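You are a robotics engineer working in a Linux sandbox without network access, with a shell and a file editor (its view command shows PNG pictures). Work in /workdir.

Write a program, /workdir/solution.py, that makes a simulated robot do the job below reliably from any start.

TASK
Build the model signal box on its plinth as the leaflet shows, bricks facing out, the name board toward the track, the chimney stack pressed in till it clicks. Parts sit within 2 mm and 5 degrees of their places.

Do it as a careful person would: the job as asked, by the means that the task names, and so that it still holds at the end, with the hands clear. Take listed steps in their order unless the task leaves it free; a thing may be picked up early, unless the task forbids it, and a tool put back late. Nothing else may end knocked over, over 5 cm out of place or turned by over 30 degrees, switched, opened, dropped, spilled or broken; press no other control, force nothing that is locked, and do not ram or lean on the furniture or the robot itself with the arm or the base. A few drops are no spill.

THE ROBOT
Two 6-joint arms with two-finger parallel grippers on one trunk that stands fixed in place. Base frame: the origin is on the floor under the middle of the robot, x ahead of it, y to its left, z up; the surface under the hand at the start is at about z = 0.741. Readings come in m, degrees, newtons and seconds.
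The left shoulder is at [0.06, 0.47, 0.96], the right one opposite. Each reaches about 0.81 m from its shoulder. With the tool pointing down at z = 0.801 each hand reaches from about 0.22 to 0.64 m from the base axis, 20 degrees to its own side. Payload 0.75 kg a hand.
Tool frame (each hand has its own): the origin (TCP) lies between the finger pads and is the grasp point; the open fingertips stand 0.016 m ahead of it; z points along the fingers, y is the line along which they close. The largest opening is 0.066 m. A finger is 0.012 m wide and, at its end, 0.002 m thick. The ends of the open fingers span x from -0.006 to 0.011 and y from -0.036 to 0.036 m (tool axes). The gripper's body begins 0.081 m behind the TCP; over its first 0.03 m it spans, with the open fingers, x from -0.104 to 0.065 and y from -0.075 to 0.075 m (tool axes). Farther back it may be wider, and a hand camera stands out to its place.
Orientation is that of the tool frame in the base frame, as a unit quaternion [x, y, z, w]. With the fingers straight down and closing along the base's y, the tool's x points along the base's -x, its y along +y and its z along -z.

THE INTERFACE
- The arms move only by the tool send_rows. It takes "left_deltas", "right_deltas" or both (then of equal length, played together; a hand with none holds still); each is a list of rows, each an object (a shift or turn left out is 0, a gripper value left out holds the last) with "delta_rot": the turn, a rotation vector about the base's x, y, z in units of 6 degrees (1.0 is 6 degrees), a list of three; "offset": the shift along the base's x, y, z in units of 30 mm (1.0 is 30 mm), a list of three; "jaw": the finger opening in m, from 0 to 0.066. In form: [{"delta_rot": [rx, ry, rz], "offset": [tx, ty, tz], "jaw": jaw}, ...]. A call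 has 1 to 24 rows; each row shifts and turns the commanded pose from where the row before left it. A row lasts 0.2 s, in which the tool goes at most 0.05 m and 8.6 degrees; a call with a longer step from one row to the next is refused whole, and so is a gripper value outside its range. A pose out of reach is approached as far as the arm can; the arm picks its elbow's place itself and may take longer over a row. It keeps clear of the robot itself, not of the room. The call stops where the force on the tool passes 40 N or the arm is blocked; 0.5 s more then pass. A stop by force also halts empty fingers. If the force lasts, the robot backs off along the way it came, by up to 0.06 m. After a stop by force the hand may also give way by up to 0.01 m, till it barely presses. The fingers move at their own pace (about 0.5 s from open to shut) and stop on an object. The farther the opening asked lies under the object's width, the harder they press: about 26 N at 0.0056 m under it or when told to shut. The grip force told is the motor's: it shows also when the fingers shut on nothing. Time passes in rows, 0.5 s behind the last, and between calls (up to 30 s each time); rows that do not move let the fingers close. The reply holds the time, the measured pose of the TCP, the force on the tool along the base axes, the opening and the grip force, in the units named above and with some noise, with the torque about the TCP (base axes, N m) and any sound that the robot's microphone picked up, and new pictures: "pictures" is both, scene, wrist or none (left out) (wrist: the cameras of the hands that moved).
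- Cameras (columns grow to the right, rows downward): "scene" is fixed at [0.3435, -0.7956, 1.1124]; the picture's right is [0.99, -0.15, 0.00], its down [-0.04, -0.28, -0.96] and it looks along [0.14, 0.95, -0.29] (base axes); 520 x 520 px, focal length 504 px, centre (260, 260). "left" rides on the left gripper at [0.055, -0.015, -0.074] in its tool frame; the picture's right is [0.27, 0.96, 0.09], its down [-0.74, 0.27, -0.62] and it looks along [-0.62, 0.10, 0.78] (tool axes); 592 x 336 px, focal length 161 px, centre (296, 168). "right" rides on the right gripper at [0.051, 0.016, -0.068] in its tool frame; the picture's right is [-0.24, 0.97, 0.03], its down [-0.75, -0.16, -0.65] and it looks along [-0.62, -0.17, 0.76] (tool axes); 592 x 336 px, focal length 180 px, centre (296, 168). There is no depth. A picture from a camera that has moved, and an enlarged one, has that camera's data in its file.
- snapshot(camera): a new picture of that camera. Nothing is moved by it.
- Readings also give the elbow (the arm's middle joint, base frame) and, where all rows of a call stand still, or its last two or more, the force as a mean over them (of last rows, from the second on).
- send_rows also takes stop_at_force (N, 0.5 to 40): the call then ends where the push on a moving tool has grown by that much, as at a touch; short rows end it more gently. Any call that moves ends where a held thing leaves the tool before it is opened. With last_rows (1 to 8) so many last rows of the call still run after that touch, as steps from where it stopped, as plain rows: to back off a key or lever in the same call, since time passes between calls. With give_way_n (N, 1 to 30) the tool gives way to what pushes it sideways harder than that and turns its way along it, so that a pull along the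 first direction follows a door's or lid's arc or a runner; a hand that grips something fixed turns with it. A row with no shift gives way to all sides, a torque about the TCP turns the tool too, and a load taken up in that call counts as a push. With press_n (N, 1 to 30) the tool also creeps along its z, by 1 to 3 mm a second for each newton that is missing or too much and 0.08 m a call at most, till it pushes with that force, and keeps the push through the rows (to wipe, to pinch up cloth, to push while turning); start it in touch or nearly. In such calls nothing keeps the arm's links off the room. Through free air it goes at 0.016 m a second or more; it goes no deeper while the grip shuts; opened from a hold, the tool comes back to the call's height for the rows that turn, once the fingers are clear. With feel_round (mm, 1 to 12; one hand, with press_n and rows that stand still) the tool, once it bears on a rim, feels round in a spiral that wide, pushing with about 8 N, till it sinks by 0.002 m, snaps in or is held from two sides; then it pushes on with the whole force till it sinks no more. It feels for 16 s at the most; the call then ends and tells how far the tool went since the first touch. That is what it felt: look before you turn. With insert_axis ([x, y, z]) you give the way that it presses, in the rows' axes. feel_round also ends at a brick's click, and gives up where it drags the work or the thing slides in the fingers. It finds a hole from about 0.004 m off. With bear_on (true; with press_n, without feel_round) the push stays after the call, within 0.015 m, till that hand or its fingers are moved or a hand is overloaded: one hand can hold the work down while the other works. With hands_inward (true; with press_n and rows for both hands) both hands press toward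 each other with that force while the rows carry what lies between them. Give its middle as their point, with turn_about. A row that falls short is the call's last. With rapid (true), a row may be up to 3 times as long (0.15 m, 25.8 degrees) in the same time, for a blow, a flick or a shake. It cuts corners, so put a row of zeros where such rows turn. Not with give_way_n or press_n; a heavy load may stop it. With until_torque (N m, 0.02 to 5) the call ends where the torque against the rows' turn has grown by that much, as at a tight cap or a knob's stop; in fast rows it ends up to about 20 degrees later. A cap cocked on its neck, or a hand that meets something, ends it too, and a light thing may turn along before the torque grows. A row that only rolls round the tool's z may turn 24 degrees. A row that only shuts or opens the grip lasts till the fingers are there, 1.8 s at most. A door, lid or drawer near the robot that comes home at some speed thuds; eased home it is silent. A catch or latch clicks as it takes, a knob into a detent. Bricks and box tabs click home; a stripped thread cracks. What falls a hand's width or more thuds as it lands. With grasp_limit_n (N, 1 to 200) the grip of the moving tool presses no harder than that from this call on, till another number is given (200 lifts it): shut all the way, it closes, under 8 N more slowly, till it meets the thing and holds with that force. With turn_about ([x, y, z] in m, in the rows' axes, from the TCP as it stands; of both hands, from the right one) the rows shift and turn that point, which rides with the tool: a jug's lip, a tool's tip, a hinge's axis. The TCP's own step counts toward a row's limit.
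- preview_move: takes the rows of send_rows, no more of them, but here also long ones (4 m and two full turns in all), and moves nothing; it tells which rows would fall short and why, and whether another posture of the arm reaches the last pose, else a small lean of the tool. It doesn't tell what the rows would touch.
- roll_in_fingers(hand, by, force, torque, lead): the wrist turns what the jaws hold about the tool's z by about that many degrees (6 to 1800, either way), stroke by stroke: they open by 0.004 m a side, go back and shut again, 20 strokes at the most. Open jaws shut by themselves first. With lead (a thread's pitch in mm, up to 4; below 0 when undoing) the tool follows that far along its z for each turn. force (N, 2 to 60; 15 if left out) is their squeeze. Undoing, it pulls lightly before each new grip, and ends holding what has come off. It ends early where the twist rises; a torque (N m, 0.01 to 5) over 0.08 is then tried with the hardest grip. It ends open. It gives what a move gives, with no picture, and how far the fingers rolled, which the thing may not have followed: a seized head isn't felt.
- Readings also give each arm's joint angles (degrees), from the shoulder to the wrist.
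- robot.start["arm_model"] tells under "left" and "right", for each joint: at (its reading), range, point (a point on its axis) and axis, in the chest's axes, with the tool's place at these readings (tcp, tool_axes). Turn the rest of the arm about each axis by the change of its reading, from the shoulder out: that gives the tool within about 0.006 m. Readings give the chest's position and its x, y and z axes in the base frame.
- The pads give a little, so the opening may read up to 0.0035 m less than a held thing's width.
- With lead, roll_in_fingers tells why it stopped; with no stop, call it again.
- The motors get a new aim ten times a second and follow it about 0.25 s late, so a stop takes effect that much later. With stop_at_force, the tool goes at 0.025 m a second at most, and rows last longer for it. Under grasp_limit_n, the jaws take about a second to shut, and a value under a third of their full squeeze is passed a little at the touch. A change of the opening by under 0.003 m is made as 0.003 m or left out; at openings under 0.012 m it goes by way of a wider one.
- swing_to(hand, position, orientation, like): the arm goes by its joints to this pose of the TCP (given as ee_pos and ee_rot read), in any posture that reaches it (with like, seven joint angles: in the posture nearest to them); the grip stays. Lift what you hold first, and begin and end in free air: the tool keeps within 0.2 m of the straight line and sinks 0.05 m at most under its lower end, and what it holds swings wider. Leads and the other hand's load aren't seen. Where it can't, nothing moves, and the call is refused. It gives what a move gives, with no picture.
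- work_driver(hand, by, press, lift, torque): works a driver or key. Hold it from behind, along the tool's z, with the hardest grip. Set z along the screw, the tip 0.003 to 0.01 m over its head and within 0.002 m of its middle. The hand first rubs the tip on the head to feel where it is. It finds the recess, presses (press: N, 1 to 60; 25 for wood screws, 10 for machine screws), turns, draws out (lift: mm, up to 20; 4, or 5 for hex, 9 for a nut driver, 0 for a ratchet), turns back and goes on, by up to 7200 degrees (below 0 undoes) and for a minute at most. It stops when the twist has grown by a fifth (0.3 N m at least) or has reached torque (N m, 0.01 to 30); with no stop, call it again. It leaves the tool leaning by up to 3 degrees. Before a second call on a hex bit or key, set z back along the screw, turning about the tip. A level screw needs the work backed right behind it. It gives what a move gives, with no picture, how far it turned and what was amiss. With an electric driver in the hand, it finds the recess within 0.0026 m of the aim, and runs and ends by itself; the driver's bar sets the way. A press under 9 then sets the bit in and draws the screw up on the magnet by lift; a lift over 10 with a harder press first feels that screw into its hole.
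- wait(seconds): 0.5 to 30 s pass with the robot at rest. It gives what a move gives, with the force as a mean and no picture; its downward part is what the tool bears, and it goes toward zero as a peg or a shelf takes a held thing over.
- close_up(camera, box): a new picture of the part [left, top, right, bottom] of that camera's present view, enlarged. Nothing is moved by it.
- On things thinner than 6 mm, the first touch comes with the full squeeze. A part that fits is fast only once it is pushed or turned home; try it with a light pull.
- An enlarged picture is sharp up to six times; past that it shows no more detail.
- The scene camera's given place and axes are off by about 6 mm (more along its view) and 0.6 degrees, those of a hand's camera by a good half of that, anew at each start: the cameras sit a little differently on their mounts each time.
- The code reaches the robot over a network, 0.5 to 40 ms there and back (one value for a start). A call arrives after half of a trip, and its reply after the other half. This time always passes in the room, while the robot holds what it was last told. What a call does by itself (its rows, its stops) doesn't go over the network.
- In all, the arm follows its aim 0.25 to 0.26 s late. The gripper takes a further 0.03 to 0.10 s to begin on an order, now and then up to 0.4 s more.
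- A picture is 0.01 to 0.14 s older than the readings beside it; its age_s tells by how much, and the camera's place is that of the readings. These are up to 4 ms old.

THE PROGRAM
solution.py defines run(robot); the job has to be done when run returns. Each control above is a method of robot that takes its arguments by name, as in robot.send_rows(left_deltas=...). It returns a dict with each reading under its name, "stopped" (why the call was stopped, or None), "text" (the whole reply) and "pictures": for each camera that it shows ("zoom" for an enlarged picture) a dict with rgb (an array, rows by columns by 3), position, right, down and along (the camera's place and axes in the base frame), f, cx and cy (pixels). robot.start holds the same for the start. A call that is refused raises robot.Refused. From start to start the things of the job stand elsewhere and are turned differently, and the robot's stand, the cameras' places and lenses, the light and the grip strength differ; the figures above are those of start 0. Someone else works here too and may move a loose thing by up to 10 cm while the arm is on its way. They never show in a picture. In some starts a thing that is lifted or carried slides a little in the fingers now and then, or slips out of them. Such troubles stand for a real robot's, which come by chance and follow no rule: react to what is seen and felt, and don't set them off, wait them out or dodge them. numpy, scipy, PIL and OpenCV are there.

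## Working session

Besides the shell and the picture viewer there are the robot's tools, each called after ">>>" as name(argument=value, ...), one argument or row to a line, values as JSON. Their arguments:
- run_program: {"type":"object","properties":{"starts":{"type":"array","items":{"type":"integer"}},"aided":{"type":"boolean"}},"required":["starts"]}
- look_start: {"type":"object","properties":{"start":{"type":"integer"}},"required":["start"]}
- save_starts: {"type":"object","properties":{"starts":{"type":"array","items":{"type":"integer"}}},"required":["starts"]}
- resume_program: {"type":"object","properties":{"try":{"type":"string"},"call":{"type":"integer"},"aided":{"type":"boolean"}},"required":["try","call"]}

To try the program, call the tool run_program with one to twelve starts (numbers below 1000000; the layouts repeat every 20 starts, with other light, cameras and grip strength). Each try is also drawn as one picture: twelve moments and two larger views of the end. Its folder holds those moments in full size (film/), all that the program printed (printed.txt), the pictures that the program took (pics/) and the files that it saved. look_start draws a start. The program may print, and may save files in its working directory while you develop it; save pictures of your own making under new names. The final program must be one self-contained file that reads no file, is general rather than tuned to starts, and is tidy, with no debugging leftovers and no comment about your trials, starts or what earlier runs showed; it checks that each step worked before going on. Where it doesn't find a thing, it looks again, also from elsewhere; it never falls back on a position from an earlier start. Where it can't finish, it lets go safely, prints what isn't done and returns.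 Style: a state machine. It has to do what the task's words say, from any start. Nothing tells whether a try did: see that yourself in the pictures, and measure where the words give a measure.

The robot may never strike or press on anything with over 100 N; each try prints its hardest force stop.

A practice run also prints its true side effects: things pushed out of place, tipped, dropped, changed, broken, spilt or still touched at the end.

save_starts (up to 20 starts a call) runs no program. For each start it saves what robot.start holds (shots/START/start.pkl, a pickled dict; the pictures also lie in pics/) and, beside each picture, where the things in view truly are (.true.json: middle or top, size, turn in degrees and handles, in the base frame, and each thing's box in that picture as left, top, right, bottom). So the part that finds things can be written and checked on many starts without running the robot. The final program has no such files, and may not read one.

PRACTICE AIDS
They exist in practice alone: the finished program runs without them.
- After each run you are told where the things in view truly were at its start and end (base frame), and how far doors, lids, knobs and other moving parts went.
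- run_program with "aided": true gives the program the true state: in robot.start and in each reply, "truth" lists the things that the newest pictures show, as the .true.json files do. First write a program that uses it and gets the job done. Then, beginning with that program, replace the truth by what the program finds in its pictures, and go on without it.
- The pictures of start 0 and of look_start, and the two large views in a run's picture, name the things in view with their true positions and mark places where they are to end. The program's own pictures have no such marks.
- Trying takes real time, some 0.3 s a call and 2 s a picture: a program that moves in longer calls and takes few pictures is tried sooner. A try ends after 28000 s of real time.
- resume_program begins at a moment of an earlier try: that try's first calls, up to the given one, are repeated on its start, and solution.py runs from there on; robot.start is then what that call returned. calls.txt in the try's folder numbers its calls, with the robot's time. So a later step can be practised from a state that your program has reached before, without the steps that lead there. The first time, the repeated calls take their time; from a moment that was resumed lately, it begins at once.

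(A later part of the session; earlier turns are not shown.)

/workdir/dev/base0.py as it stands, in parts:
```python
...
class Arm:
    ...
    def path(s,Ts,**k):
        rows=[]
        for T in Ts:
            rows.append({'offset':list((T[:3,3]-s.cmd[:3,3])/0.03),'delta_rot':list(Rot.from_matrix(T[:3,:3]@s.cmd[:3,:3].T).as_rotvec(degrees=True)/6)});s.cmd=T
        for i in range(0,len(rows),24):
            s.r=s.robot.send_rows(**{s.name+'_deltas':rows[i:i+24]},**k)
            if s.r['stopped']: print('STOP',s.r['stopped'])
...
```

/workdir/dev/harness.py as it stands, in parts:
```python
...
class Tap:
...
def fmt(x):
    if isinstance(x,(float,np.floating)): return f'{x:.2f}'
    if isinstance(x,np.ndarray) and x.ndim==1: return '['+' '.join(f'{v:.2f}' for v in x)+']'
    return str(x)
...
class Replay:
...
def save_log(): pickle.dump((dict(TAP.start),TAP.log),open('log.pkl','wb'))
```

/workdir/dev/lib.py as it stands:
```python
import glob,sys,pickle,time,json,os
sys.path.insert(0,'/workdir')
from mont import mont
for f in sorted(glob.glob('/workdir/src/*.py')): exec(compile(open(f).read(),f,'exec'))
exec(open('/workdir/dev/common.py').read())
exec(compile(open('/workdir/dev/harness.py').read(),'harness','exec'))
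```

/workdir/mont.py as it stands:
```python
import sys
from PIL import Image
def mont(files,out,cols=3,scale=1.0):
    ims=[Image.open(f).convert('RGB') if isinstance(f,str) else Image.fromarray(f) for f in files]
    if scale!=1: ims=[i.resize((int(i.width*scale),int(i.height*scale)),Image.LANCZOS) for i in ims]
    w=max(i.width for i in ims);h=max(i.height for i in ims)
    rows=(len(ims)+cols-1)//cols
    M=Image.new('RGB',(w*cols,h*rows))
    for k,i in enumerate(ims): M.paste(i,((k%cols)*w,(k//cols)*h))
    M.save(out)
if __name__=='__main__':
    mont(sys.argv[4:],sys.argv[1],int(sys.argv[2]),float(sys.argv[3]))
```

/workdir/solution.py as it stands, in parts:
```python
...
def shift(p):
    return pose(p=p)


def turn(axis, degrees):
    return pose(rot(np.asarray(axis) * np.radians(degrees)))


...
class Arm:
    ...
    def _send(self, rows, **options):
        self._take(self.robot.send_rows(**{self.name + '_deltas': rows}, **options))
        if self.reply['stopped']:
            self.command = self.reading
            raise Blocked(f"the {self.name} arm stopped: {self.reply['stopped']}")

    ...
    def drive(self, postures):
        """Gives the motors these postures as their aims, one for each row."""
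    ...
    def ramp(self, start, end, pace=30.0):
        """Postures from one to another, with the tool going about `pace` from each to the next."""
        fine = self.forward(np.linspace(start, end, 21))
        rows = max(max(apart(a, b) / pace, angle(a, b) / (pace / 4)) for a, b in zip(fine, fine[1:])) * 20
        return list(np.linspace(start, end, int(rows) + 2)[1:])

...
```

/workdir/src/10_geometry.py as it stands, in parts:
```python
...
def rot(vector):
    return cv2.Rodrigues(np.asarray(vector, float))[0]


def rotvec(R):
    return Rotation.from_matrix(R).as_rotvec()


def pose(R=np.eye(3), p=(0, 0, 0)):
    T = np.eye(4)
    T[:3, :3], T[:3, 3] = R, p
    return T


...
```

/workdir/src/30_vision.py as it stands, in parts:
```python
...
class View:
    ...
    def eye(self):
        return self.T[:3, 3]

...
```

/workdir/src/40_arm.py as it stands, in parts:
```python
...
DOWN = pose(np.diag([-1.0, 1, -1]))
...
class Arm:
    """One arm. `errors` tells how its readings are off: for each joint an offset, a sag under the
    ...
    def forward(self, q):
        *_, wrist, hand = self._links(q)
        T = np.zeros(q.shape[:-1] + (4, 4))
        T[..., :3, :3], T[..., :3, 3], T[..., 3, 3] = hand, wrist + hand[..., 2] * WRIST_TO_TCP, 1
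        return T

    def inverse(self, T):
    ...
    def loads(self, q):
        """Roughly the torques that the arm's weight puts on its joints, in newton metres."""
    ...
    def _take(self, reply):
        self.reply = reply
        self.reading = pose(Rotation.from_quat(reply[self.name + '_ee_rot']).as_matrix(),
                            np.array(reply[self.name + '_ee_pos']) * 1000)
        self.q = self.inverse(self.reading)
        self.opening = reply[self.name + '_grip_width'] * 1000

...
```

```bash
cd /workdir/dev && cat > f2.py <<'E'
from lib import *
def series(d):
    r=Replay(d);arms={n:Arm(r,n) for n in('left','right')};out=[]
    for n,k,a,rep in r.log:
        if k!='send_rows': continue
        nm='left' if 'left_deltas' in a else 'right';A=arms[nm];path=[A.command]
        for row in a[nm+'_deltas']:
            A.command=pose(rot(np.radians(6*np.array(row.get('delta_rot',[0,0,0]))))@A.command[:3,:3],A.command[:3,3]+30*np.array(row.get('offset',[0,0,0])));path.append(A.command)
        A._take(rep)
        if 'press_n' in a or rep['stopped']: A.command=A.reading;continue
        J=np.array([np.r_[(A.forward(A.q+e)[:3,3]-A.reading[:3,3])/1000,rotvec(A.forward(A.q+e)[:3,:3]@A.reading[:3,:3].T)]/1e-5 for e in np.eye(6)*1e-5])
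        tau=J@np.r_[rep[nm+'_ft_force'],rep[nm+'_ft_torque']]
        out.append(dict(n=n,arm=nm,q=A.q,aim=A.aim,tau=tau,g=A.loads(A.q),path=A.inverse(np.array(path)),J=J,e=np.r_[A.command[:3,3]-A.reading[:3,3],np.degrees(rotvec(A.command[:3,:3]@A.reading[:3,:3].T))],clock=rep['clock']))
    return out
if __name__=='__main__':
  for o in series('013_start13'):
    if o['n']>86 or o['n']<25: print(o['n'],len(o['path'])-1,'dq',fmt(np.degrees(o['path'][-1]-o['path'][max(-8,-len(o['path']))])),'lag',fmt(np.degrees(o['aim']-o['q'])),'tau',fmt(-o['tau']),'g',fmt(o['g'][1:5]))
E
python f2.py
```

```text
1 12 dq [6.51 -19.02 5.97 0.05 -6.28 12.23] lag [0.35 -0.07 0.03 0.33 0.09 0.22] tau [-0.10 0.24 2.56 0.04 1.52 0.05] g [1.95 3.67 0.00 0.38]
2 20 dq [-11.37 -12.60 7.00 0.03 -3.45 -13.95] lag [1.21 -1.12 1.62 -1.63 -1.14 1.39] tau [-0.21 0.21 2.86 -0.12 1.68 -0.02] g [2.04 3.65 -0.02 0.38]
4 17 dq [-5.92 13.54 1.98 0.11 -4.51 -9.30] lag [-0.25 0.95 -0.76 -0.01 0.32 -0.25] tau [-0.21 0.80 -0.25 0.02 -0.39 0.02] g [5.61 3.28 -0.00 0.01]
6 16 dq [-7.62 9.43 -13.73 1.19 4.58 -35.69] lag [0.45 -0.67 0.81 -0.99 -1.67 0.47] tau [-0.01 -1.72 -4.78 0.30 -3.21 0.01] g [8.01 3.47 -0.05 -0.02]
9 10 dq [-13.22 6.96 -12.76 19.41 11.28 1.68] lag [0.50 -0.69 0.20 -0.57 -0.82 0.11] tau [-1.97 -1.96 -4.67 0.61 -3.89 0.01] g [8.55 3.44 -0.34 -0.11]
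12 12 dq [13.90 -15.59 26.71 -21.60 -26.03 15.72] lag [0.39 -1.12 0.42 -2.00 -1.09 1.61] tau [0.07 -0.48 3.44 -0.00 2.33 -0.11] g [6.64 3.41 0.06 0.17]
15 20 dq [6.24 5.36 -4.24 -13.46 6.21 32.83] lag [-0.09 0.75 -1.98 0.53 1.31 -0.23] tau [2.02 0.16 -2.84 -0.89 -2.26 -0.03] g [7.79 3.08 0.49 -0.24]
18 21 dq [-9.61 -2.80 1.14 15.29 -5.16 7.78] lag [-0.41 -1.01 -0.23 1.78 -0.62 -1.31] tau [0.12 -0.90 3.00 0.16 2.49 0.09] g [7.31 3.45 -0.02 0.16]
21 10 dq [-0.43 -18.81 13.15 0.57 -1.23 18.26] lag [-0.69 -1.37 1.37 1.63 -1.93 -1.41] tau [0.11 0.23 3.95 0.12 2.47 0.06] g [5.53 3.67 -0.01 0.24]
24 9 dq [0.24 32.10 -39.51 -0.30 26.50 10.18] lag [-0.27 -0.43 0.45 1.09 -1.66 -0.21] tau [0.09 -1.70 -4.91 0.10 -3.53 0.04] g [8.14 3.52 0.00 -0.01]
88 22 dq [-4.37 10.79 2.75 1.62 -4.92 -30.77] lag [0.80 0.35 0.07 -1.00 -1.27 1.24] tau [-0.01 1.29 1.27 0.12 0.05 0.08] g [5.84 2.91 -0.06 -0.06]
89 1 dq [0.00 0.00 0.00 0.00 0.00 0.00] lag [0.80 0.35 0.07 -1.00 -1.27 1.24] tau [-0.12 1.22 1.45 -0.00 0.21 0.01] g [5.84 2.91 -0.06 -0.06]
91 7 dq [-2.70 5.45 -3.65 -0.52 -1.76 -2.76] lag [0.55 0.18 -0.18 -1.36 -1.67 1.19] tau [0.04 -0.29 -3.28 0.01 -2.28 -0.10] g [6.24 2.82 -0.06 -0.07]
92 12 dq [-0.00 1.05 0.39 0.11 -1.41 -0.20] lag [0.60 0.15 0.60 -1.09 -1.61 1.06] tau [-0.02 1.61 0.70 -0.19 -0.39 -0.05] g [6.34 2.76 -0.06 -0.06]
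94 1 dq [0.00 0.00 0.00 0.00 0.00 0.00] lag [0.55 0.07 0.75 -0.95 -1.80 1.08] tau [-0.12 1.78 1.42 -0.02 0.03 0.04] g [6.35 2.76 -0.05 -0.06]
95 14 dq [-0.20 0.48 1.13 0.97 -2.53 -1.02] lag [0.34 0.44 0.41 -0.96 -1.70 1.04] tau [-0.18 0.79 0.76 0.02 0.02 0.06] g [6.30 2.65 -0.06 -0.04]
96 13 dq [-0.14 0.76 0.04 0.18 -0.76 -0.19] lag [0.30 0.60 0.19 -0.96 -1.48 0.85] tau [-0.35 1.51 1.11 -0.12 -0.04 0.05] g [6.34 2.58 -0.06 -0.03]
97 8 dq [-0.04 0.79 -0.08 0.11 -0.54 -0.34] lag [0.28 0.65 0.01 -0.98 -1.38 0.68] tau [-0.60 1.72 1.37 -0.21 0.08 0.05] g [6.37 2.54 -0.06 -0.04]
98 1 dq [0.00 0.00 0.00 0.00 0.00 0.00] lag [0.14 0.59 -0.07 -1.00 -1.25 0.73] tau [-0.45 0.36 -0.77 -0.09 -0.62 0.06] g [6.37 2.53 -0.06 -0.04]
99 7 dq [0.16 -3.16 -0.32 -0.46 3.43 0.91] lag [0.29 -0.91 -0.15 -1.02 -1.42 1.01] tau [-0.13 -1.51 1.35 -0.20 1.63 -0.03] g [6.29 2.59 -0.06 -0.06]
100 6 dq [-0.00 -5.12 -1.98 -0.72 6.95 1.27] lag [0.21 -1.19 -0.22 -0.97 -1.59 0.74] tau [-0.01 -2.61 -0.91 -0.01 0.71 -0.02] g [6.14 2.85 -0.07 -0.06]
102 24 dq [-4.70 4.52 -7.80 -2.02 -0.81 46.85] lag [-0.43 0.66 -1.41 0.58 0.24 -0.55] tau [0.02 -1.16 -4.18 -0.14 -2.54 -0.08] g [7.56 3.44 0.00 0.10]
103 6 dq [-2.01 1.94 -3.34 -0.87 -0.35 20.08] lag [-0.66 0.59 -1.11 1.16 -0.24 -1.27] tau [-0.19 -1.08 -4.16 -0.20 -2.98 0.01] g [7.76 3.49 0.02 0.12]
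104 19 dq [0.00 0.41 0.43 0.00 -0.83 -0.01] lag [-0.48 0.71 -0.66 1.05 0.12 -1.13] tau [0.06 2.38 1.53 -0.05 0.11 -0.02] g [7.81 3.46 0.01 0.13]
107 9 dq [-0.39 1.06 -1.20 0.89 1.28 -0.96] lag [-0.58 1.03 -1.64 1.32 0.49 -1.42] tau [-0.42 0.29 -1.04 -0.03 -1.05 0.01] g [7.86 3.43 0.00 0.11]
108 7 dq [-0.11 0.77 -0.56 0.32 -0.51 -0.35] lag [-0.66 0.58 -1.04 1.54 -0.32 -1.54] tau [0.11 -1.05 -3.64 0.15 -2.42 0.03] g [7.94 3.42 0.00 0.11]
111 13 dq [-0.02 0.14 0.60 0.09 -1.06 -0.11] lag [-0.57 0.77 -0.47 1.26 -0.38 -1.66] tau [-0.58 6.40 4.81 0.06 1.12 0.01] g [7.94 3.42 -0.00 0.12]
112 10 dq [-0.31 0.20 -0.24 0.06 0.05 -0.33] lag [-0.96 1.10 -0.91 1.17 -0.15 -1.92] tau [-0.59 5.29 4.08 -0.05 1.04 -0.02] g [7.94 3.42 -0.00 0.12]
113 14 dq [1.30 0.85 -1.32 -3.38 1.39 2.57] lag [-0.67 1.36 -0.95 0.53 -0.28 -0.92] tau [0.09 3.18 -2.09 -0.41 -2.96 -0.14] g [8.05 3.43 0.06 0.10]
116 9 dq [0.27 -0.15 0.71 -0.25 -1.08 0.43] lag [-0.43 1.16 -0.14 0.71 -0.77 -0.66] tau [-0.18 4.59 0.15 0.01 -1.80 -0.09] g [8.06 3.43 0.07 0.11]
```

```bash
cd /workdir/dev && cat > f3.py <<'E'
from f2 import *
for d in('013_start13','013_start19'):
  for o in series(d):
    if o['n']<62 or o['n'] in (85,86,88,103): print(o['n'],o['arm'][0],'q',np.degrees(o['q']).round().astype(int),'e',fmt(o['e'].round(1)),'lag',fmt(np.degrees(o['aim']-o['q']).round(1)))
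E
python f3.py | sed 's/0 / /g;s/0]/]/g'
```

```text
1 l q [-1 -28  95     8   ] e [-0.0 3.0 -0.0 0.4 -0.0 0.3] lag [0.4 -0.1 0.0 0.3 0.1 0.2]
2 r q [  9 -27  93   2  81  -1] e [-2.9 0.2 -2.9 -0.6 -0.7 -0.6] lag [1.2 -1.1 1.6 -1.6 -1.1 1.4]
4 l q [-28  12 102     66 -28] e [1.3 -2.8 -3.0 0.2 0.5 -0.0] lag [-0.3 1.0 -0.8 -0.0 0.3 -0.2]
6 l q [ -49   38   63    4   8 -126] e [2.3 -1.6 1.7 -1.8 -0.2 0.1] lag [0.5 -0.7 0.8 -1.0 -1.7 0.5]
9 l q [ -66   48   47   29   95 -124] e [3.4 -0.3 4.1 -1.3 0.1 0.1] lag [0.5 -0.7 0.2 -0.6 -0.8 0.1]
12 l q [-42  22  93  -7  51 -99] e [1.0 -3.1 8.8 -2.3 -0.5 -0.2] lag [0.4 -1.1 0.4 -2.0 -1.1 1.6]
15 l q [-19  41  79 -58  73  25] e [2.5 -1.9 2.6 -0.2 -0.3 -1.2] lag [-0.1 0.8 -2.0 0.5 1.3 -0.2]
18 l q [-57  29  84   2  54  55] e [3.5 -3.4 11.3 -0.9 -2.1 0.2] lag [-0.4 -1.0 -0.2 1.8 -0.6 -1.3]
21 l q [-57   7  99   1  54  8] e [-1.2 -0.1 4.7 -1.1 -2.0 0.1] lag [-0.7 -1.4 1.4 1.6 -1.9 -1.4]
24 l q [-56  39  59     82  9] e [3.4 -2.9 1.7 -0.8 -1.8 -0.2] lag [-0.3 -0.4 0.4 1.1 -1.7 -0.2]
27 l q [-86  41  74  44  87 109] e [2.0 0.8 -1.7 -0.5 -1.2 -1.0] lag [-0.2 -0.5 1.7 1.5 -1.5 -1.2]
3 l q [-3  29  9 -51  63 107] e [3.2 -2.5 10.9 -0.5 -2.2 0.9] lag [-0.3 -1.6 0.3 0.1 -1.7 -0.2]
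31 l q [-3  29  92 -52  61 11] e [2.8 -1.9 -2.3 0.5 -1.0 0.8] lag [-0.4 0.0 0.1 0.4 -1.6 -0.5]
34 l q [-68   9 122  46  32 118] e [-0.3 -1.0 -4.3 -0.9 -0.8 -0.8] lag [-0.1 0.3 1.2 3.8 -1.9 -3.6]
37 l q [-22  45  61 -47  93 118] e [2.1 -2.4 2.6 -0.2 -1.6 0.5] lag [-0.2 -0.8 0.5 0.2 -1.5 0.5]
38 l q [-22  45  61 -47  93 118] e [2.2 -2.4 2.6 -0.2 -1.6 0.5] lag [-0.2 -0.8 0.5 0.2 -1.4 0.5]
41 l q [-46  31  68 -12  82 135] e [1.1 0.0 10.8 -1.9 -2.7 0.2] lag [-0.1 -2.6 2.2 0.5 -2.9 0.1]
44 l q [-11 -25  93  -1  8   7] e [-2.2 3.0 -2.0 0.5 0.0 0.8] lag [-0.1 -0.5 0.8 0.9 -0.1 -0.7]
45 l q [-1 -27  94  -1  8   ] e [-2.5 1.5 -2.5 0.4 -0.0 0.4] lag [-0.3 -0.6 0.9 0.7 -0.3 -0.5]
46 r q [4 2 87  1 73 4] e [5.3 3.4 -3.3 -0.3 -0.5 -0.2] lag [0.1 1.3 -1.3 -0.6 -0.1 0.5]
48 r q [ 37  44  51  36  82 -94] e [2.0 1.8 0.8 0.8 -1.9 -0.5] lag [0.2 -1.2 2.0 -0.3 -2.7 -1.0]
51 r q [ 68  29  93 -29  31 -53] e [1.0 2.9 14.1 2.7 -2.0 -0.3] lag [0.4 -1.7 1.2 -4.4 -1.8 4.6]
54 r q [ 38  45  59  37  71 -36] e [1.4 3.4 1.1 -0.1 -1.0 0.0] lag [0.4 0.2 -0.7 -0.6 -0.5 0.3]
57 r q [ 77  45  49 -29  81 -32] e [5.1 2.0 17.8 2.6 -2.1 -0.2] lag [0.0 -1.9 0.8 -1.7 -1.5 1.3]
6 r q [ 86  26 104 -7  46 -27] e [-2.4 2.2 8.0 2.6 -1.3 0.8] lag [0.5 -1.0 1.4 -4.0 -0.5 4.3]
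85 r q [ 1 -27  94   1  8   ] e [-3.6 -1.5 -2.0 -0.6 -0.3 -0.2] lag [0.5 -0.9 1.1 -1.0 -0.4 0.4]
88 l q [ -29   18  106    7   61 -132] e [3.5 0.5 -3.3 -1.2 -0.1 0.0] lag [0.8 0.4 0.1 -1.0 -1.3 1.2]
103 l q [-48  35  75  -1  61  35] e [1.8 -6.0 0.7 0.0 -1.1 0.2] lag [-0.7 0.6 -1.1 1.2 -0.2 -1.3]
1 l q [ -9 -27  94  -1  81   1] e [-1.9 1.6 -2.1 0.7 -0.9 0.4] lag [-0.6 -1.0 1.4 1.2 -1.2 -0.6]
2 r q [  9 -27  94   1  8  -1] e [-3.2 -0.8 -1.6 -0.8 -0.3 -0.3] lag [0.8 -0.8 1.0 -1.3 -0.3 0.7]
4 l q [-34  12  98  -1  7 -34] e [0.3 -1.8 -5.9 0.8 0.0 0.1] lag [-0.5 0.9 -0.1 0.7 -0.4 -0.9]
6 l q [ -47   25   69   -8   79 -148] e [-0.0 -3.0 0.2 -1.8 0.4 -0.0] lag [0.4 -0.3 0.7 -1.6 -1.3 0.8]
9 l q [ -56   43   51    2   86 -133] e [3.1 -2.0 0.9 -1.1 0.6 -0.3] lag [0.5 0.4 -0.8 -1.1 -0.2 0.9]
12 l q [ -32   21  112  -69   46 -134] e [4.0 -0.9 5.2 -2.2 -1.3 0.6] lag [0.5 -0.3 0.6 -3.6 -0.1 3.8]
15 l q [ -51   2   88   -7   53 -108] e [1.8 -4.0 0.7 -0.7 0.2 -0.9] lag [0.2 0.6 -1.0 -1.1 0.1 1.5]
18 l q [-25  37  66 -43  83 -62] e [1.7 -3.4 0.4 -0.6 0.2 -1.0] lag [-0.1 1.2 -2.0 -0.4 1.2 0.3]
21 l q [-57  37  64  -2  68  46] e [3.6 -4.1 2.2 -0.9 -2.3 0.1] lag [-0.5 -0.4 0.5 1.6 -2.1 -0.8]
22 l q [-6  37  64   2  67  56] e [2.6 -5.0 3.0 -1.4 -1.9 0.1] lag [-0.4 -0.4 0.5 1.2 -2.2 -0.9]
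25 l q [-6  18  79   1  65  79] e [-3.5 1.4 9.6 -2.4 -2.3 -0.3] lag [-0.6 -2.8 3.1 1.1 -3.4 -0.7]
28 l q [-35  34  8 -51  62 104] e [0.7 -2.4 -1.5 -0.6 -1.2 1.1] lag [-0.3 -0.5 1.4 -0.9 -2.4 1.0]
31 l q [-27  53  43 -5  96 11] e [2.3 -2.0 0.8 -1.2 -1.8 0.5] lag [0.0 -1.1 1.8 -0.1 -2.2 1.9]
34 l q [-88  6  36  45 103 125] e [1.9 -1.9 4.2 -2.1 -0.0 -0.7] lag [0.1 -2.2 3.1 -0.3 -2.7 -1.6]
37 l q [-74  18 105  4  43 124] e [2.3 -1.1 5.9 -2.7 -0.2 -0.6] lag [0.6 -1.4 1.5 1.0 -2.9 -1.0]
4 l q [-51  44  39 -12  95 131] e [0.4 -1.7 0.5 -2.1 -1.0 0.0] lag [0.1 -2.3 4.3 -0.5 -4.1 1.0]
43 l q [-13 -21  89  -3  83  12] e [-2.4 2.3 -1.1 0.7 -1.2 1.1] lag [-0.8 -1.3 1.6 1.8 -1.4 -1.4]
44 l q [ -9 -27  94  -2  81   2] e [-3.1 0.2 -2.7 0.8 -0.6 0.9] lag [-1.4 -1.1 1.5 2.0 -1.0 -1.8]
45 r q [36 12 95   72 36] e [0.8 -1.9 -5.6 -0.5 0.1 0.2] lag [-0.1 0.5 0.5 -0.3 -0.6 -0.3]
47 r q [  51   37   59       85 -109] e [-0.1 2.2 0.8 1.3 -1.7 0.5] lag [0.4 -1.4 2.3 -0.5 -2.9 -0.0]
48 r q [  56   44   48   -1   88 -155] e [-0.3 3.2 0.5 1.8 -0.8 0.4] lag [0.1 -1.3 2.3 0.3 -2.9 -0.3]
51 r q [  32   38   64   36   81 -102] e [-1.1 1.7 13.7 1.4 -2.6 -0.8] lag [0.3 -3.0 2.5 0.2 -2.7 -0.6]
54 r q [ 72  27  75 -27  72 -23] e [0.3 0.9 11.3 1.5 -1.9 -0.2] lag [0.5 -1.3 0.6 -1.7 -0.6 1.6]
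57 r q [ 83  13 118 -69  45 -18] e [-1.4 1.8 5.1 1.9 -1.6 0.3] lag [0.7 -0.4 0.9 -3.4 0.3 3.9]
6 r q [ 3  11 111  41  56  -8] e [2.4 2.6 -2.8 -0.1 -0.2 -0.0] lag [0.3 0.7 -0.5 -0.1 -0.5 0.1]
61 r q [ 23  13 11  57  55  -8] e [-0.4 0.9 -4.5 -0.3 -0.0 0.4] lag [0.2 0.6 -0.0 -0.1 -0.2 -0.5]
85 r q [  9 -27  93   1  81  -1] e [-4.2 -1.5 -2.7 -0.7 -0.8 -0.3] lag [0.7 -1.4 1.8 -1.2 -1.0 0.5]
86 r q [  9 -27  93   1  81  -1] e [-4.3 -1.5 -2.7 -0.7 -0.8 -0.3] lag [0.7 -1.4 1.8 -1.2 -1.0 0.5]
103 l q [ -51   38   66    1   67 -119] e [3.3 -5.0 2.1 -1.2 0.7 -0.4] lag [0.4 0.9 -1.9 -1.5 0.5 1.2]
```

```bash
cd /workdir/dev && cat > f4.py <<'E'
from f2 import *
from scipy.optimize import least_squares
for d in('013_start13','013_start19'):
  S=series(d);r=Replay(d)
  for nm in('left','right'):
    A=Arm(r,nm);O=[o for o in S if o['arm']==nm and o['n']<98]
    def model(x):
        q=None;out=[]
        for o in O:
            T=A.forward(o['path'])@pose(rot(np.radians(x[3:6])));T[:,:3,3]+=x[:3]
            P=np.degrees(A.inverse(T))-x[6:12]*A.loads(o['path'])
            if q is None:q=np.degrees(A.q)
            for p in P:q=np.clip(q,p-abs(x[12:18]),p+abs(x[12:18]))
            out.append(np.radians(q))
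        return np.array(out)
    Q=np.array([o['q'] for o in O]);TQ=A.forward(Q)
    def res(x):
        T=A.forward(model(x));return np.c_[T[:,:3,3]-TQ[:,:3,3],4*np.degrees(rotvec(T[:,:3,:3]@TQ[:,:3,:3].swapaxes(1,2)))]
    f=least_squares(lambda x:np.r_[res(x).ravel(),x*.1],np.r_[np.zeros(12),np.ones(6)*.4],loss='soft_l1')
    print(d,nm,f.x,'rms',res(f.x).std(0),'start rot',np.degrees(rotvec(A.reading[:3,:3].T@DOWN[:3,:3])))
    if nm=='left':
      for o,e in zip(O,res(f.x)):
        T=A.forward(o['aim'])@pose(rot(np.radians(f.x[3:6])));T[:3,3]+=f.x[:3]
        print(o['n'],'dq',np.degrees(o['path'][-1]-o['path'][max(-4,-len(o['path']))]).round(1),'lag',np.degrees(A.inverse(T)-o['q']).round(1),(T[:3,3]-A.forward(o['q'])[:3,3]).round(1),'res',e.round(1))
E
python f4.py
```

```text
013_start13 left [-0.99  0.38  6.15  0.43 -1.1   0.   -0.   -0.17 -0.06 -0.84  0.03  0.   -0.03  0.74  0.34  0.13  0.26  0.09] rms [1.11 1.14 1.06 0.56 0.51 0.54] start rot [ 0.23 -0.8   0.  ]
1 dq [0. 0. 0. 0. 0. 0.] lag [ 0.9 -0.5 -0.5 -0.4 -0.   0.8] [-1.   3.4  6.1] res [2.9 3.  0.9 0.5 0.5 0.6]
4 dq [0. 0. 0. 0. 0. 0.] lag [-0.3 -0.4 -0.1  0.1 -0.2 -0.4] [ 0.3 -2.4  3.2] res [ 0.  -2.4  2.4 -0.6 -1.2 -0. ]
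6 dq [0. 0. 0. 0. 0. 0.] lag [-0.  -0.9  0.1  0.2 -0.4 -0.2] [ 1.3 -1.2  7.9] res [-0.3  0.2 -0.4 -1.  -0.8  0.1]
9 dq [0. 0. 0. 0. 0. 0.] lag [ 0.1 -0.8 -0.4  0.6  0.3  0.2] [ 2.4  0.1 10.2] res [ 1.   1.   0.6  0.5 -0.3  0.1]
12 dq [0. 0. 0. 0. 0. 0.] lag [-0.2 -1.9  0.3 -0.2 -0.6 -0.2] [ 0.1 -2.8 14.9] res [-1.3 -1.3 -0.2 -0.6 -0.3  0.4]
15 dq [0. 0. 0. 0. 0. 0.] lag [ 0.  -0.6 -0.4 -0.4  0.5  0.2] [ 1.5 -1.5  8.8] res [-1.3  0.4 -0.2  0.3  0.1 -1.4]
18 dq [0. 0. 0. 0. 0. 0.] lag [ 0.  -1.8 -0.2  0.2 -0.2  0.1] [ 2.6 -3.  17.5] res [ 1.1 -0.9  0.2 -0.3 -0.2  0.2]
21 dq [0. 0. 0. 0. 0. 0.] lag [-0.2 -1.7  0.5 -0.1 -0.5  0.1] [-2.2  0.3 10.9] res [-2.1 -0.2 -1.6 -0.3  0.9 -0.5]
24 dq [0. 0. 0. 0. 0. 0.] lag [ 0.1 -0.5 -0.7 -0.  -0.1  0.3] [ 2.4 -2.5  7.9] res [ 0.8 -1.3 -0.7 -1.3 -0.3 -0.6]
27 dq [0. 0. 0. 0. 0. 0.] lag [-0.  -0.6  0.4  0.5  0.2 -0. ] [1.  1.2 4.5] res [-0.   0.9 -0.8  0.5 -0.1  0.1]
30 dq [ 5.6 -1.1  1.9 -9.5 -2.9 -0.6] lag [ 0.  -1.9  0.1 -0.6 -0.3 -0. ] [ 2.2 -2.2 17. ] res [ 0.4 -0.7  0.8 -0.7 -0.5  0.1]
31 dq [ 0.   2.4  1.5 -1.6 -2.4  3.3] lag [-0.  -0.3 -0.2 -0.3 -0.3 -0.2] [ 1.8 -1.5  3.8] res [ 0.8 -0.7  0.1  0.5 -0.2  0.3]
34 dq [ 0.   1.5  0.7  2.6 -1.4 -3.1] lag [-0.3 -0.3  0.   0.2  0.2  0. ] [-1.3 -0.7  1.8] res [-1.  -0.3  1.2  0.7 -0.4 -0.1]
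37 dq [ 2.3  1.8 -3.  -4.7  3.  -0. ] lag [-0.  -0.7 -0.4 -0.5  0.1 -0. ] [ 1.1 -2.   8.8] res [-0.3 -0.4 -0.6  0.1 -0.3 -0. ]
38 dq [0. 0. 0. 0. 0. 0.] lag [-0.  -0.6 -0.4 -0.5  0.1 -0. ] [ 1.2 -2.   8.8] res [-0.2 -0.4 -0.6  0.1 -0.3 -0. ]
41 dq [0. 0. 0. 0. 0. 0.] lag [ 0.  -2.2  0.4  0.1 -0.3  0.1] [ 0.1  0.4 17. ] res [-0.1  0.9  0.5  0.2 -0.3  0.3]
44 dq [  4.7  -7.7   3.6   1.6  -0.2 -17.6] lag [ 0.5 -1.   0.2  0.  -0.2 -0.1] [-3.1  3.3  4.2] res [ 0.6  2.  -1.5 -0.1  1.3  1.6]
45 dq [0. 0. 0. 0. 0. 0.] lag [ 0.3 -1.1  0.4 -0.  -0.4  0.1] [-3.5  1.9  3.6] res [ 0.2  0.6 -1.6 -0.1  0.6  0. ]
88 dq [0. 0. 0. 0. 0. 0.] lag [ 0.2 -0.2 -0.3  0.2  0.1  0.2] [2.5 0.9 2.9] res [ 2.1  0.8  2.  -0.  -0.1  0.1]
89 dq [0. 0. 0. 0. 0. 0.] lag [ 0.2 -0.2 -0.3  0.2  0.1  0.2] [2.5 0.9 2.9] res [ 2.1  0.8  2.  -0.  -0.1  0.1]
91 dq [0. 0. 0. 0. 0. 0.] lag [-0.  -0.4 -0.5 -0.2 -0.3  0.1] [ 4.  -3.2  4.7] res [ 0.1 -0.1  0.7 -0.4 -0.  -0.5]
92 dq [ 0.   0.3  0.1  0.  -0.5 -0.1] lag [ 0.  -0.5  0.3  0.1 -0.2 -0.1] [0.  0.7 2. ] res [-0.5  0.9  0.5  0.1  0.2  0.3]
94 dq [0. 0. 0. 0. 0. 0.] lag [-0.  -0.6  0.5  0.3 -0.4 -0.1] [-0.1  0.7  2. ] res [-0.6  0.9  0.5  0.2 -0.4 -0.4]
95 dq [-0.1  0.2  0.4  0.3 -0.8 -0.3] lag [-0.2 -0.2  0.2  0.3 -0.3 -0.2] [-0.1 -1.   1. ] res [-0.7 -0.8 -0.6  0.5  0.1 -0.6]
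96 dq [-0.   0.3  0.   0.1 -0.3 -0.1] lag [-0.3 -0.1  0.   0.3 -0.  -0.4] [-0.1 -1.2  0.7] res [-0.7 -1.  -0.9  1.   0.5  0.2]
97 dq [-0.   0.3 -0.   0.  -0.2 -0.1] lag [-0.3 -0.  -0.2  0.3  0.  -0.6] [ 0.5 -1.8  1. ] res [-0.6 -1.2 -0.9  1.   0.5  0.9]
013_start13 right [-0.37  0.42  8.64 -0.94 -0.71  0.    0.   -0.17 -0.11 -0.21 -0.22  0.    0.05  0.86  0.36  0.22  0.2   0.14] rms [1.42 0.89 1.13 0.29 0.68 0.67] start rot [-0.8  -0.46  0.34]
013_start19 left [-0.94  0.99  7.96  1.12 -0.53 -0.04  0.   -0.18 -0.07 -0.84 -0.22  0.   -0.06  0.7   0.3   0.11  0.19  0.21] rms [1.05 0.94 1.29 0.52 0.57 0.65] start rot [ 0.92 -0.46 -0.23]
1 dq [0. 0. 0. 0. 0. 0.] lag [ 0.9 -0.9 -0.1 -0.7 -0.3  0.9] [-2.9  2.6  5.8] res [ 0.8  2.1  0.2 -0.7  0.1 -0.1]
4 dq [0. 0. 0. 0. 0. 0.] lag [-0.2 -0.5  0.3  0.  -0.4 -0.3] [-0.6 -0.8  2.1] res [-0.9 -0.5  0.2 -0.6 -0.4  0.2]
6 dq [0. 0. 0. 0. 0. 0.] lag [-0.1 -0.8 -0.1 -0.3 -0.2 -0.3] [-1.  -2.   8.2] res [-0.8 -0.3  0.  -0.8 -0.4  0.2]
9 dq [0. 0. 0. 0. 0. 0.] lag [ 0.1 -0.7 -0.5  0.1  0.   0.4] [ 2.2 -1.   8.8] res [ 1.2  0.7 -1.6  0.   0.3  0. ]
12 dq [0. 0. 0. 0. 0. 0.] lag [ 0.2 -1.7  0.2 -0.4 -0.2  0. ] [ 3.1  0.1 13.1] res [ 0.6  1.1 -0.7  0.3 -0.6 -0.1]
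15 dq [0. 0. 0. 0. 0. 0.] lag [-0.2 -0.6 -0.5  0.2 -0.1  0.2] [ 0.9 -3.   8.6] res [-0.3 -0.9  1.1 -0.6 -1.1 -0.6]
18 dq [0. 0. 0. 0. 0. 0.] lag [-0.1 -0.4 -0.7 -0.4  0.2  0. ] [ 0.8 -2.4  8.4] res [-0.5 -1.  -1.8  0.7  0.8 -0.3]
21 dq [-4.4 -0.  -0.2  5.7 -2.3 14.7] lag [-0.  -0.7 -0.5  0.3 -0.4  0. ] [ 2.6 -3.1 10.2] res [ 0.8  0.2 -0.7  0.1 -0.5  0.7]
22 dq [0. 0. 0. 0. 0. 0.] lag [-0.  -0.6 -0.8 -0.1 -0.1  0.1] [ 1.7 -4.  10.9] res [ 0.  -0.7  0.3 -0.6  0.9  1. ]
25 dq [0. 0. 0. 0. 0. 0.] lag [-0.3 -2.6  1.   0.1 -0.6  0.1] [-4.4  2.4 17.6] res [-3.8  1.6  1.3 -0.6 -0.1 -0.6]
28 dq [0. 0. 0. 0. 0. 0.] lag [-0.  -0.7  0.2 -0.5 -0.2  0. ] [-0.2 -1.4  6.5] res [-1.3 -0.5 -0.1  0.2  0.8  0. ]
31 dq [0. 0. 0. 0. 0. 0.] lag [ 0.  -0.3 -1.1 -0.4  0.4  0.3] [ 1.3 -1.   8.7] res [ 0.4 -0.4 -2.7  0.   0.4 -0.8]
34 dq [ 0.   1.4  5.8 -1.2 -4.8 -5.4] lag [ 0.1 -1.2 -0.1  0.2  0.2 -0.1] [ 1.  -0.9 12.2] res [ 0.7  0.5  3.8 -0.6  0.3  0.9]
37 dq [0. 0. 0. 0. 0. 0.] lag [ 0.2 -1.9  0.3  0.2 -0.2 -0.1] [ 1.4 -0.1 13.9] res [ 0.5  1.6 -0.2  0.6 -0.1  0. ]
40 dq [0. 0. 0. 0. 0. 0.] lag [-0.  -0.9  0.2 -0.2 -0.3  0.2] [-0.6 -0.7  8.4] res [-0.8 -0.1 -2.1  0.3  0.1  0.2]
43 dq [  5.1  -8.9   7.    1.6  -1.9 -16.3] lag [ 0.5 -1.1 -0.  -0.1 -0.2 -0.1] [-3.3  3.2  6.8] res [ 0.6  1.7  0.2 -0.6  0.2  1.2]
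44 dq [0. 0. 0. 0. 0. 0.] lag [ 0.1 -1.   0.   0.1 -0.  -0.3] [-4.1  1.2  5.2] res [-0.5 -0.1 -0.4 -0.2  1.   0.2]
89 dq [ 0.   0.2  0.2  0.  -0.4 -0. ] lag [-0.1 -0.7 -0.3  0.3 -0.2  0.2] [ 2.8 -2.   7.3] res [ 0.4  0.1  0.8  0.1 -0.6 -0.5]
90 dq [0. 0. 0. 0. 0. 0.] lag [-0.1 -0.7 -0.3  0.3 -0.2  0.2] [ 2.8 -2.   7.3] res [ 0.4  0.1  0.8  0.1 -0.6 -0.5]
92 dq [0. 0. 0. 0. 0. 0.] lag [-0.  -2.2  0.4  0.1 -0.2  0.2] [ 2.2 -1.5 15.4] res [-1.4  0.1  0.6 -0.1  0.1 -0.3]
93 dq [ 0.   0.2  0.1  0.  -0.3 -0. ] lag [ 0.  -0.5 -0.1  0.1 -0.1  0.1] [ 1.5 -0.6  4.2] res [ 0.  -0.6  0.3 -0.   0.2 -0.2]
95 dq [0. 0. 0. 0. 0. 0.] lag [ 0.  -0.5 -0.   0.1 -0.1  0. ] [ 1.4 -0.6  4.2] res [-0.1 -0.6  0.3 -0.   0.2 -0.2]
96 dq [-0.1  0.2  0.2  0.3 -0.5 -0.2] lag [-0.3 -0.2 -0.1  0.4 -0.  -0.3] [ 0.5 -1.7  2.3] res [-0.6 -0.8 -1.6  1.4  0.3 -1.2]
97 dq [-0.1  0.2  0.   0.1 -0.2 -0.1] lag [-0.2 -0.5 -0.2  0.3 -0.2 -0. ] [ 2.1 -2.6  4.5] res [ 0.9 -1.6  0.5 -0.2 -1.  -1.6]
013_start19 right [ 1.13 -0.04  7.58 -0.76 -0.54  0.13 -0.   -0.17 -0.09 -1.   -0.21  0.   -0.06  0.75  0.31  0.17 -0.06  0.21] rms [1.   0.84 1.18 0.45 0.74 0.52] start rot [-0.46 -0.46  0.34]
```

```bash
cd /workdir && sed -n '/^def run/,$p' runs/010_start7/solution.py | cut -c1-220; head -c 2500 runs/010_start7/printed.txt; sed -n '/^def run/,$p' runs/011_start7/solution.py | cut -c1-220; head -c 1500 runs/011_start7/printed.txt
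```

```text
def run(robot):
    rng=np.random.default_rng(0)
    arms={n:Arm(robot,n) for n in('left','right')}
    for a in arms.values(): a.drive(a.ramp(a.aim,a.home));print(a.reading[:3,3])
    a=arms['left']
    for T,mag,n in ((shift((400,20,880))@turn(X,-30)@turn(Z,-90)@DOWN,1,3),(shift((400,20,880))@turn(X,-30)@turn(Z,-90)@DOWN,1,1),(shift((400,20,880))@turn(X,-30)@turn(Z,-90)@DOWN,2,3),(shift((420,40,880))@turn(Y,-35)@DO
        q=a.inverse(T);print('q',np.degrees(q),mag,n);a.drive(a.ramp(a.aim,q))
        back=np.radians([1.2,-3.5,-2,2.5,2.5,3])*mag;lag=np.zeros(6)
        for k in range(9):
            qt=q+np.radians(rng.uniform(-.2,.2,6));aim=qt+lag;up=aim+back*[0,1,0,0,0,0]
            a.drive([aim+back]*3+list(np.linspace(aim+back,up,n+1)[1:])+[up]+list(np.linspace(up,aim,4)[1:])+[aim])
            e=qt-a.q;s=f'{np.degrees(e)} {a.forward(qt)[:3,3]-a.reading[:3,3]}';lag+=e*(1 if k<1 else .5)
            if k>4:
                q0=a.q;p0=a.reading[:3,3];a.drive([aim+np.radians([0,.3*i,0,0,0,0]) for i in (1,2,3,3)]);s+=f' plunge {np.degrees(a.q-q0)} {a.reading[:3,3]-p0}'
            if k==2:
                q0=a.q;a._take(robot.wait(seconds=3));s+=f' wait {np.degrees(a.q-q0)}'
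            print(s)
[ 269.2  371.3 1062.5]
[ 266.2 -374.8 1061.3]
q [-45.84  33.46  81.05 -28.59  46.71  60.55] 1 3
[-0.49 -0.3   1.08  0.99 -1.96 -0.7 ] [-0.24 -0.23 -3.09]
[ 0.25  0.17 -0.08 -0.21  0.33  0.35] [ 0.82  1.43 -1.2 ]
[-0.13  0.04  0.06  0.3   0.14 -0.39] [-1.33  0.27 -1.21] wait [0. 0. 0. 0. 0. 0.]
[-0.11  0.16 -0.41  0.05  0.02 -0.25] [ 0.48 -1.89  0.85]
[-0.03 -0.09 -0.25  0.01  0.18 -0.11] [ 0.2  -0.95  2.18]
[ 0.03  0.3  -0.02 -0.04  0.17  0.09] [-0.56  0.55 -2.89] plunge [-0.01  0.8   0.16 -0.24  0.27  0.08] [-2.5  1.3 -8.7]
[ 0.02  0.11  0.09 -0.25 -0.57  0.51] [ 1.11 -0.79 -0.82] plunge [ 0.06  0.89  0.01 -0.35 -0.17  0.56] [-0.4  0.4 -8.2]
Traceback (most recent call last):
  File "solution.py", line 1065, in run
    a.drive([aim+back]*3+list(np.linspace(aim+back,up,n+1)[1:])+[up]+list(np.linspace(up,aim,4)[1:])+[aim])
    ~~~~~~~^^^^^^^^^^^^^^^^^^^^^^^^^^^^^^^^^^^^^^^^^^^^^^^^^^^^^^^^^^^^^^^^^^^^^^^^^^^^^^^^^^^^^^^^^^^^^^^^
  File "solution.py", line 848, in drive
    self._send(rows)
    ~~~~~~~~~~^^^^^^
  File "solution.py", line 830, in _send
    self._take(self.robot.send_rows(**{self.name + '_deltas': rows}, **options))
               ~~~~~~~~~~~~~~~~~~~~^^^^^^^^^^^^^^^^^^^^^^^^^^^^^^^^^^^^^^^^^^^^
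Refused: row 1 steps farther than a row can; nothing moved
def run(robot):
    rng=np.random.default_rng(0)
    arms={n:Arm(robot,n) for n in('left','right')}
    for a in arms.values(): a.drive(a.ramp(a.aim,a.home))
    a=arms['left']
    def go(Ts): a.drive([a.inverse(T) for T in Ts])
    def err(T): return np.r_[a.reading[:3,3]-T[:3,3],np.degrees(rotvec(a.reading[:3,:3]@T[:3,:3].T))]
    T=shift((400,20,880))@turn(X,-30)@turn(Z,-90)@DOWN
    a.drive(a.ramp(a.aim,a.inverse(T)))
    for d in ((0,0,0),(0,0,40),(0,0,0),(0,0,8),(0,0,0),(3,0,0),(0,0,0),(0,3,0),(0,0,0)):
        U=shift(d)@T;go([U]);s=f'{d} {err(U).round(1)}'
        for n in (1,3,10): go([U]*n);s+=f' {err(U)[:3].round(1)}'
        print(s)
    for name,n,still,dith in (('fast',3,0,0),('fast still',3,5,0),('slow',12,0,0),('slow still',12,5,0),('dither',12,0,2.)):
        E=[]
        for k in range(10):
            U=shift(rng.uniform(-2,2,3))@T;up=shift(Z*12)@U
            go([up]*4+[shift(Z*12*(1-(i+1)/n)+dith*(i<n-1)*np.array([np.cos(i*np.pi*2/3),np.sin(i*np.pi*2/3),0]))@U for i in range(n)]+[U]*still);E.append(err(U))
        print(name,np.mean(E,0),np.std(E,0))
    for name,amp,n in (('ring',3,9),('ring',2,12),('ring',4,18)):
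        E=[]
        for k in range(10):
            U=shift(rng.uniform(-2,2,3))@T
            go([shift(amp*(1-i/n)*np.array([np.cos(i*np.pi*2/3),np.sin(i*np.pi*2/3),0]))@U for i in range(n+1)]);E.append(err(U))
        print(name,amp,n,np.mean(E,0),np.std(E,0))
    print(a.reply['text'])
(0, 0, 0) [-4.   1.6 -0.4  0.5  1.9 -0.6] [-4.   1.6 -0.4] [-4.   1.6 -0.4] [-4.   1.6 -0.3]
(0, 0, 40) [ -4.6   1.5 -18.4   1.3   2.7  -0.4] [ -4.7   1.5 -17.8] [ -4.7   1.5 -17.8] [ -4.7   1.5 -17.8]
(0, 0, 0) [-0.2 -2.2  4.9 -0.1  1.1 -0.5] [-0.5 -2.   3.9] [-0.5 -2.   3.9] [-0.5 -2.   3.9]
(0, 0, 8) [-2.3 -0.6 -4.8  0.3  1.7 -0.5] [-2.3 -0.5 -4.8] [-2.3 -0.5 -4.8] [-2.3 -0.5 -4.8]
(0, 0, 0) [-1.2 -1.5  3.1 -0.1  1.2 -0.7] [-1.2 -1.5  3.1] [-1.2 -1.5  3.1] [-1.2 -1.5  3.1]
(3, 0, 0) [-1.4  1.5 -0.6  0.2  1.6 -0.3] [-1.5  1.6 -0.6] [-1.4  1.6 -0.6] [-1.4  1.6 -0.6]
(0, 0, 0) [ 0.9  0.7 -0.5  0.3  1.5 -0.3] [ 0.9  0.6 -0.5] [ 0.9  0.6 -0.5] [ 0.9  0.6 -0.5]
(0, 3, 0) [-1.  -0.5 -3.5  0.4  1.8 -0.6] [-1.1 -0.5 -3.6] [-1.1 -0.5 -3.6] [-1.1 -0.5 -3.6]
(0, 0, 0) [-1.   2.5 -3.6  0.4  1.8 -0.6] [-1.1  2.5 -3.6] [-1.1  2.5 -3.6] [-1.1  2.5 -3.6]
fast [-0.72  0.87  0.01  0.25  1.57 -0.47] [0.79 0.99 2.88 0.19 0.23 0.09]
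fast still [ 0.51  1.05  0.82  0.11  1.47 -0.38] [0.77 0.5  2.42 0.17 0.18 0.1 ]
slow [-0.29  1.18 -0.15  0.18  1.53 -0.43] [0.56 0.5  2.34 0.18 0.2  0.07]
slow still [-0.32  1.17  0.34  0.19  1.54 -0.43] [0.53 0.75 2.21 0.2  0.19 0.07]
dither [-1.1  -0.05  0.75  0.18  1.47 -0.48] [0.45 1.11 2.02 0.14 0.16 0.08]
ring 3 9 [-0.49 -1.16 -2.57  0.35  1.73 -0.5 ] [1.05 0.57 2.11 0.16 0.17 0.05]
ring 2 12 [ 1.49 -0.67 -3.68  0.38  1.76 -0.44] [0.51 0.57 2.12 0.14 0.14 0.04]
ring 4 18 [ 0.24 -0.68 -5.07  0.51  1.87 -0.51] [0.87 0.59 2.08 0.17 0.15 0.05]
clock: 324.3
left_e
```

```bash
cd /workdir && cat > dev/e3.py <<'E'
def run(robot):
    global TAP
    TAP=Tap(robot)
    try:
        rng=np.random.default_rng(0)
        arms={n:Arm(TAP,n) for n in('left','right')}
        for a in arms.values():
            a._send([{}]*2);a._send([{'offset':[0,0,0.001]}]*5)
        for a in arms.values(): a.drive(a.ramp(a.aim,a.home))
        a=arms['left']
        q=a.inverse(shift((400,20,880))@turn(X,-10)@turn(Z,-90)@DOWN)
        a.drive(a.ramp(a.aim,q));q=q-np.radians([0,5,0,0,0,0]);a.drive(a.ramp(a.aim,q))
        for k in range(5): a.drive([q+np.radians(.01*(-1)**i) for i in range(10)])
        for step,n,rows in ((.1,25,1),(.4,8,1),(.4,8,4),(1.5,4,1),(1.5,4,8)):
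            for sg in (1,-1):
                for k in range(n):
                    q1=q+np.radians(sg*step*np.array([1,1,-1,1,1,1]));a.drive(list(np.linspace(q,q1,rows+1)[1:]));q=q1
        for j in range(6):
            for sg in (1,-1):
                for k in range(8):
                    q=q+np.radians(sg*.25*np.eye(6)[j]);a.drive([q])
    finally: save_log()
E
cat src/*.py dev/common.py dev/harness.py dev/e3.py > solution.py
```

```text
(no output)
```

>>> run_program(
  starts=[13],
  aided=true,
)

```text
start 13: the program ran to its end; ended at 191 s after 207 calls; force stops 0; side effects: none; picture: runs/014_start13/film.png
truly, at the start (base frame, m): two-window wall middle [0.486, 0.281, 0.765], turned -85.0 degrees; flue wall middle [0.418, 0.274, 0.765], turned -85.0 degrees; door wall middle [0.34, 0.305, 0.765], turned -85.0 degrees; one-window wall middle [0.333, 0.247, 0.765], turned -80.0 degrees; socketed floor middle [0.539, 0.019, 0.75], turned -45.0 degrees; lever frame middle [0.538, -0.065, 0.759], turned -112.0 degrees; model stove middle [0.298, -0.106, 0.751], turned 168.0 degrees; model desk middle [0.293, -0.013, 0.744], turned -54.0 degrees; glazed cabin middle [0.526, 0.165, 0.766], turned -140.0 degrees; slate roof middle [0.452, -0.138, 0.758], turned 11.0 degrees; green stair unit middle [0.54, -0.218, 0.77], turned -11.0 degrees; brick chimney stack middle [0.53, 0.296, 0.749], turned -88.0 degrees; signal box plinth middle [0.396, 0.047, 0.772], turned -85.0 degrees; blue plug middle [0.467, 0.473, 0.738], turned 95.0 degrees; signal box kit board middle [0.437, 0.051, 0.741], turned -85.0 degrees; red plug middle [0.543, 0.48, 0.738], turned 95.0 degrees
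truly, at the end (base frame, m): two-window wall middle [0.486, 0.281, 0.765], turned -85.0 degrees; flue wall middle [0.418, 0.274, 0.765], turned -85.0 degrees; door wall middle [0.34, 0.305, 0.765], turned -85.0 degrees; one-window wall middle [0.333, 0.247, 0.765], turned -80.0 degrees; socketed floor middle [0.539, 0.019, 0.75], turned -45.0 degrees; lever frame middle [0.538, -0.065, 0.759], turned -112.0 degrees; model stove middle [0.298, -0.106, 0.751], turned 168.0 degrees; model desk middle [0.293, -0.013, 0.744], turned -54.0 degrees; glazed cabin middle [0.526, 0.165, 0.766], turned -140.0 degrees; slate roof middle [0.452, -0.138, 0.758], turned 11.0 degrees; green stair unit middle [0.54, -0.218, 0.77], turned -11.0 degrees; brick chimney stack middle [0.53, 0.296, 0.749], turned -88.0 degrees; signal box plinth middle [0.396, 0.047, 0.772], turned -85.0 degrees; signal box kit board middle [0.437, 0.051, 0.741], turned -85.0 degrees; signal box leaflet middle [0.756, 0.027, 0.869], turned -92.0 degrees
```

```bash
cd /workdir/dev && python -c "import matplotlib" ; cat > plot.py <<'E'
import numpy as np,cv2
COL=[(200,0,0),(0,140,0),(0,0,220),(0,150,200),(160,0,160),(90,90,90)]
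def plot(panels,out='/tmp/a.png',w=1400,h=150):
    ims=[]
    for title,ys in panels:
        im=np.full((h,w,3),255,np.uint8);lo=min(map(np.min,ys));hi=max(map(np.max,ys))
        f=lambda y:(h-6-(y-lo)/(hi-lo+1e-9)*(h-12))
        cv2.line(im,(0,int(f(0))),(w,int(f(0))),(200,200,200))
        for y,c in zip(ys,COL):
            p=np.c_[np.linspace(40,w-5,len(y)),f(np.array(y))].round().astype(np.int32);cv2.polylines(im,[p],False,c,1,cv2.LINE_AA)
            for a in p: cv2.circle(im,tuple(a),1,c,-1)
        cv2.putText(im,f'{hi:.2f} {title}',(2,12),0,.4,(0,0,0));cv2.putText(im,f'{lo:.2f}',(2,h-4),0,.4,(0,0,0));im[-1]=0
        ims.append(im)
    cv2.imwrite(out,np.vstack(ims))
E
cat > f5.py <<'E'
from f2 import *
from plot import plot
S=series('014_start13')
for o in S[:14]: print(o['n'],o['arm'],o['e'])
O=[o for o in S if o['arm']=='left'][4:]
q=np.degrees([o['q'] for o in O]);a=np.degrees([o['aim'] for o in O]);e=np.array([o['e'] for o in O])
plot([(f'j{j+1} lag, aim/6',[(a-q)[:,j]-np.median((a-q)[:,j]),(a[:,j]-a[0,j])/6]) for j in range(6)]+[('xyz',list(e[:,:3].T))])
E
python f5.py
```

```text
1 left [ 0.  -0.2  0.   0.   0.   0. ]
2 left [ 0.   -0.2   0.15  0.    0.    0.  ]
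3 right [0. 0. 0. 0. 0. 0.]
4 right [0.   0.   0.15 0.   0.   0.  ]
5 left [-2.34  1.78  1.63  0.26 -0.23  0.38]
6 right [-3.74 -2.68 -1.97 -0.76 -0.64 -0.18]
7 left [ 1.7  -2.1   0.05 -0.34 -1.38  0.04]
8 left [ 1.36 -2.04 17.27 -1.36 -2.35  0.05]
9 left [ 0.61 -1.38 15.34 -1.   -1.95  0.1 ]
10 left [ 1.01 -1.88 15.64 -0.99 -1.96  0.02]
11 left [ 0.91 -1.78 15.74 -0.99 -1.96  0.02]
12 left [ 0.91 -1.78 15.74 -0.99 -1.96  0.02]
13 left [ 0.91 -1.78 15.74 -0.99 -1.96  0.02]
14 left [ 2.2  -1.05 15.46 -0.82 -1.98  0.07]Traceback (most recent call last):
  File "<string>", line 1, in <module>
    import matplotlib
ModuleNotFoundError: No module named 'matplotlib'
```

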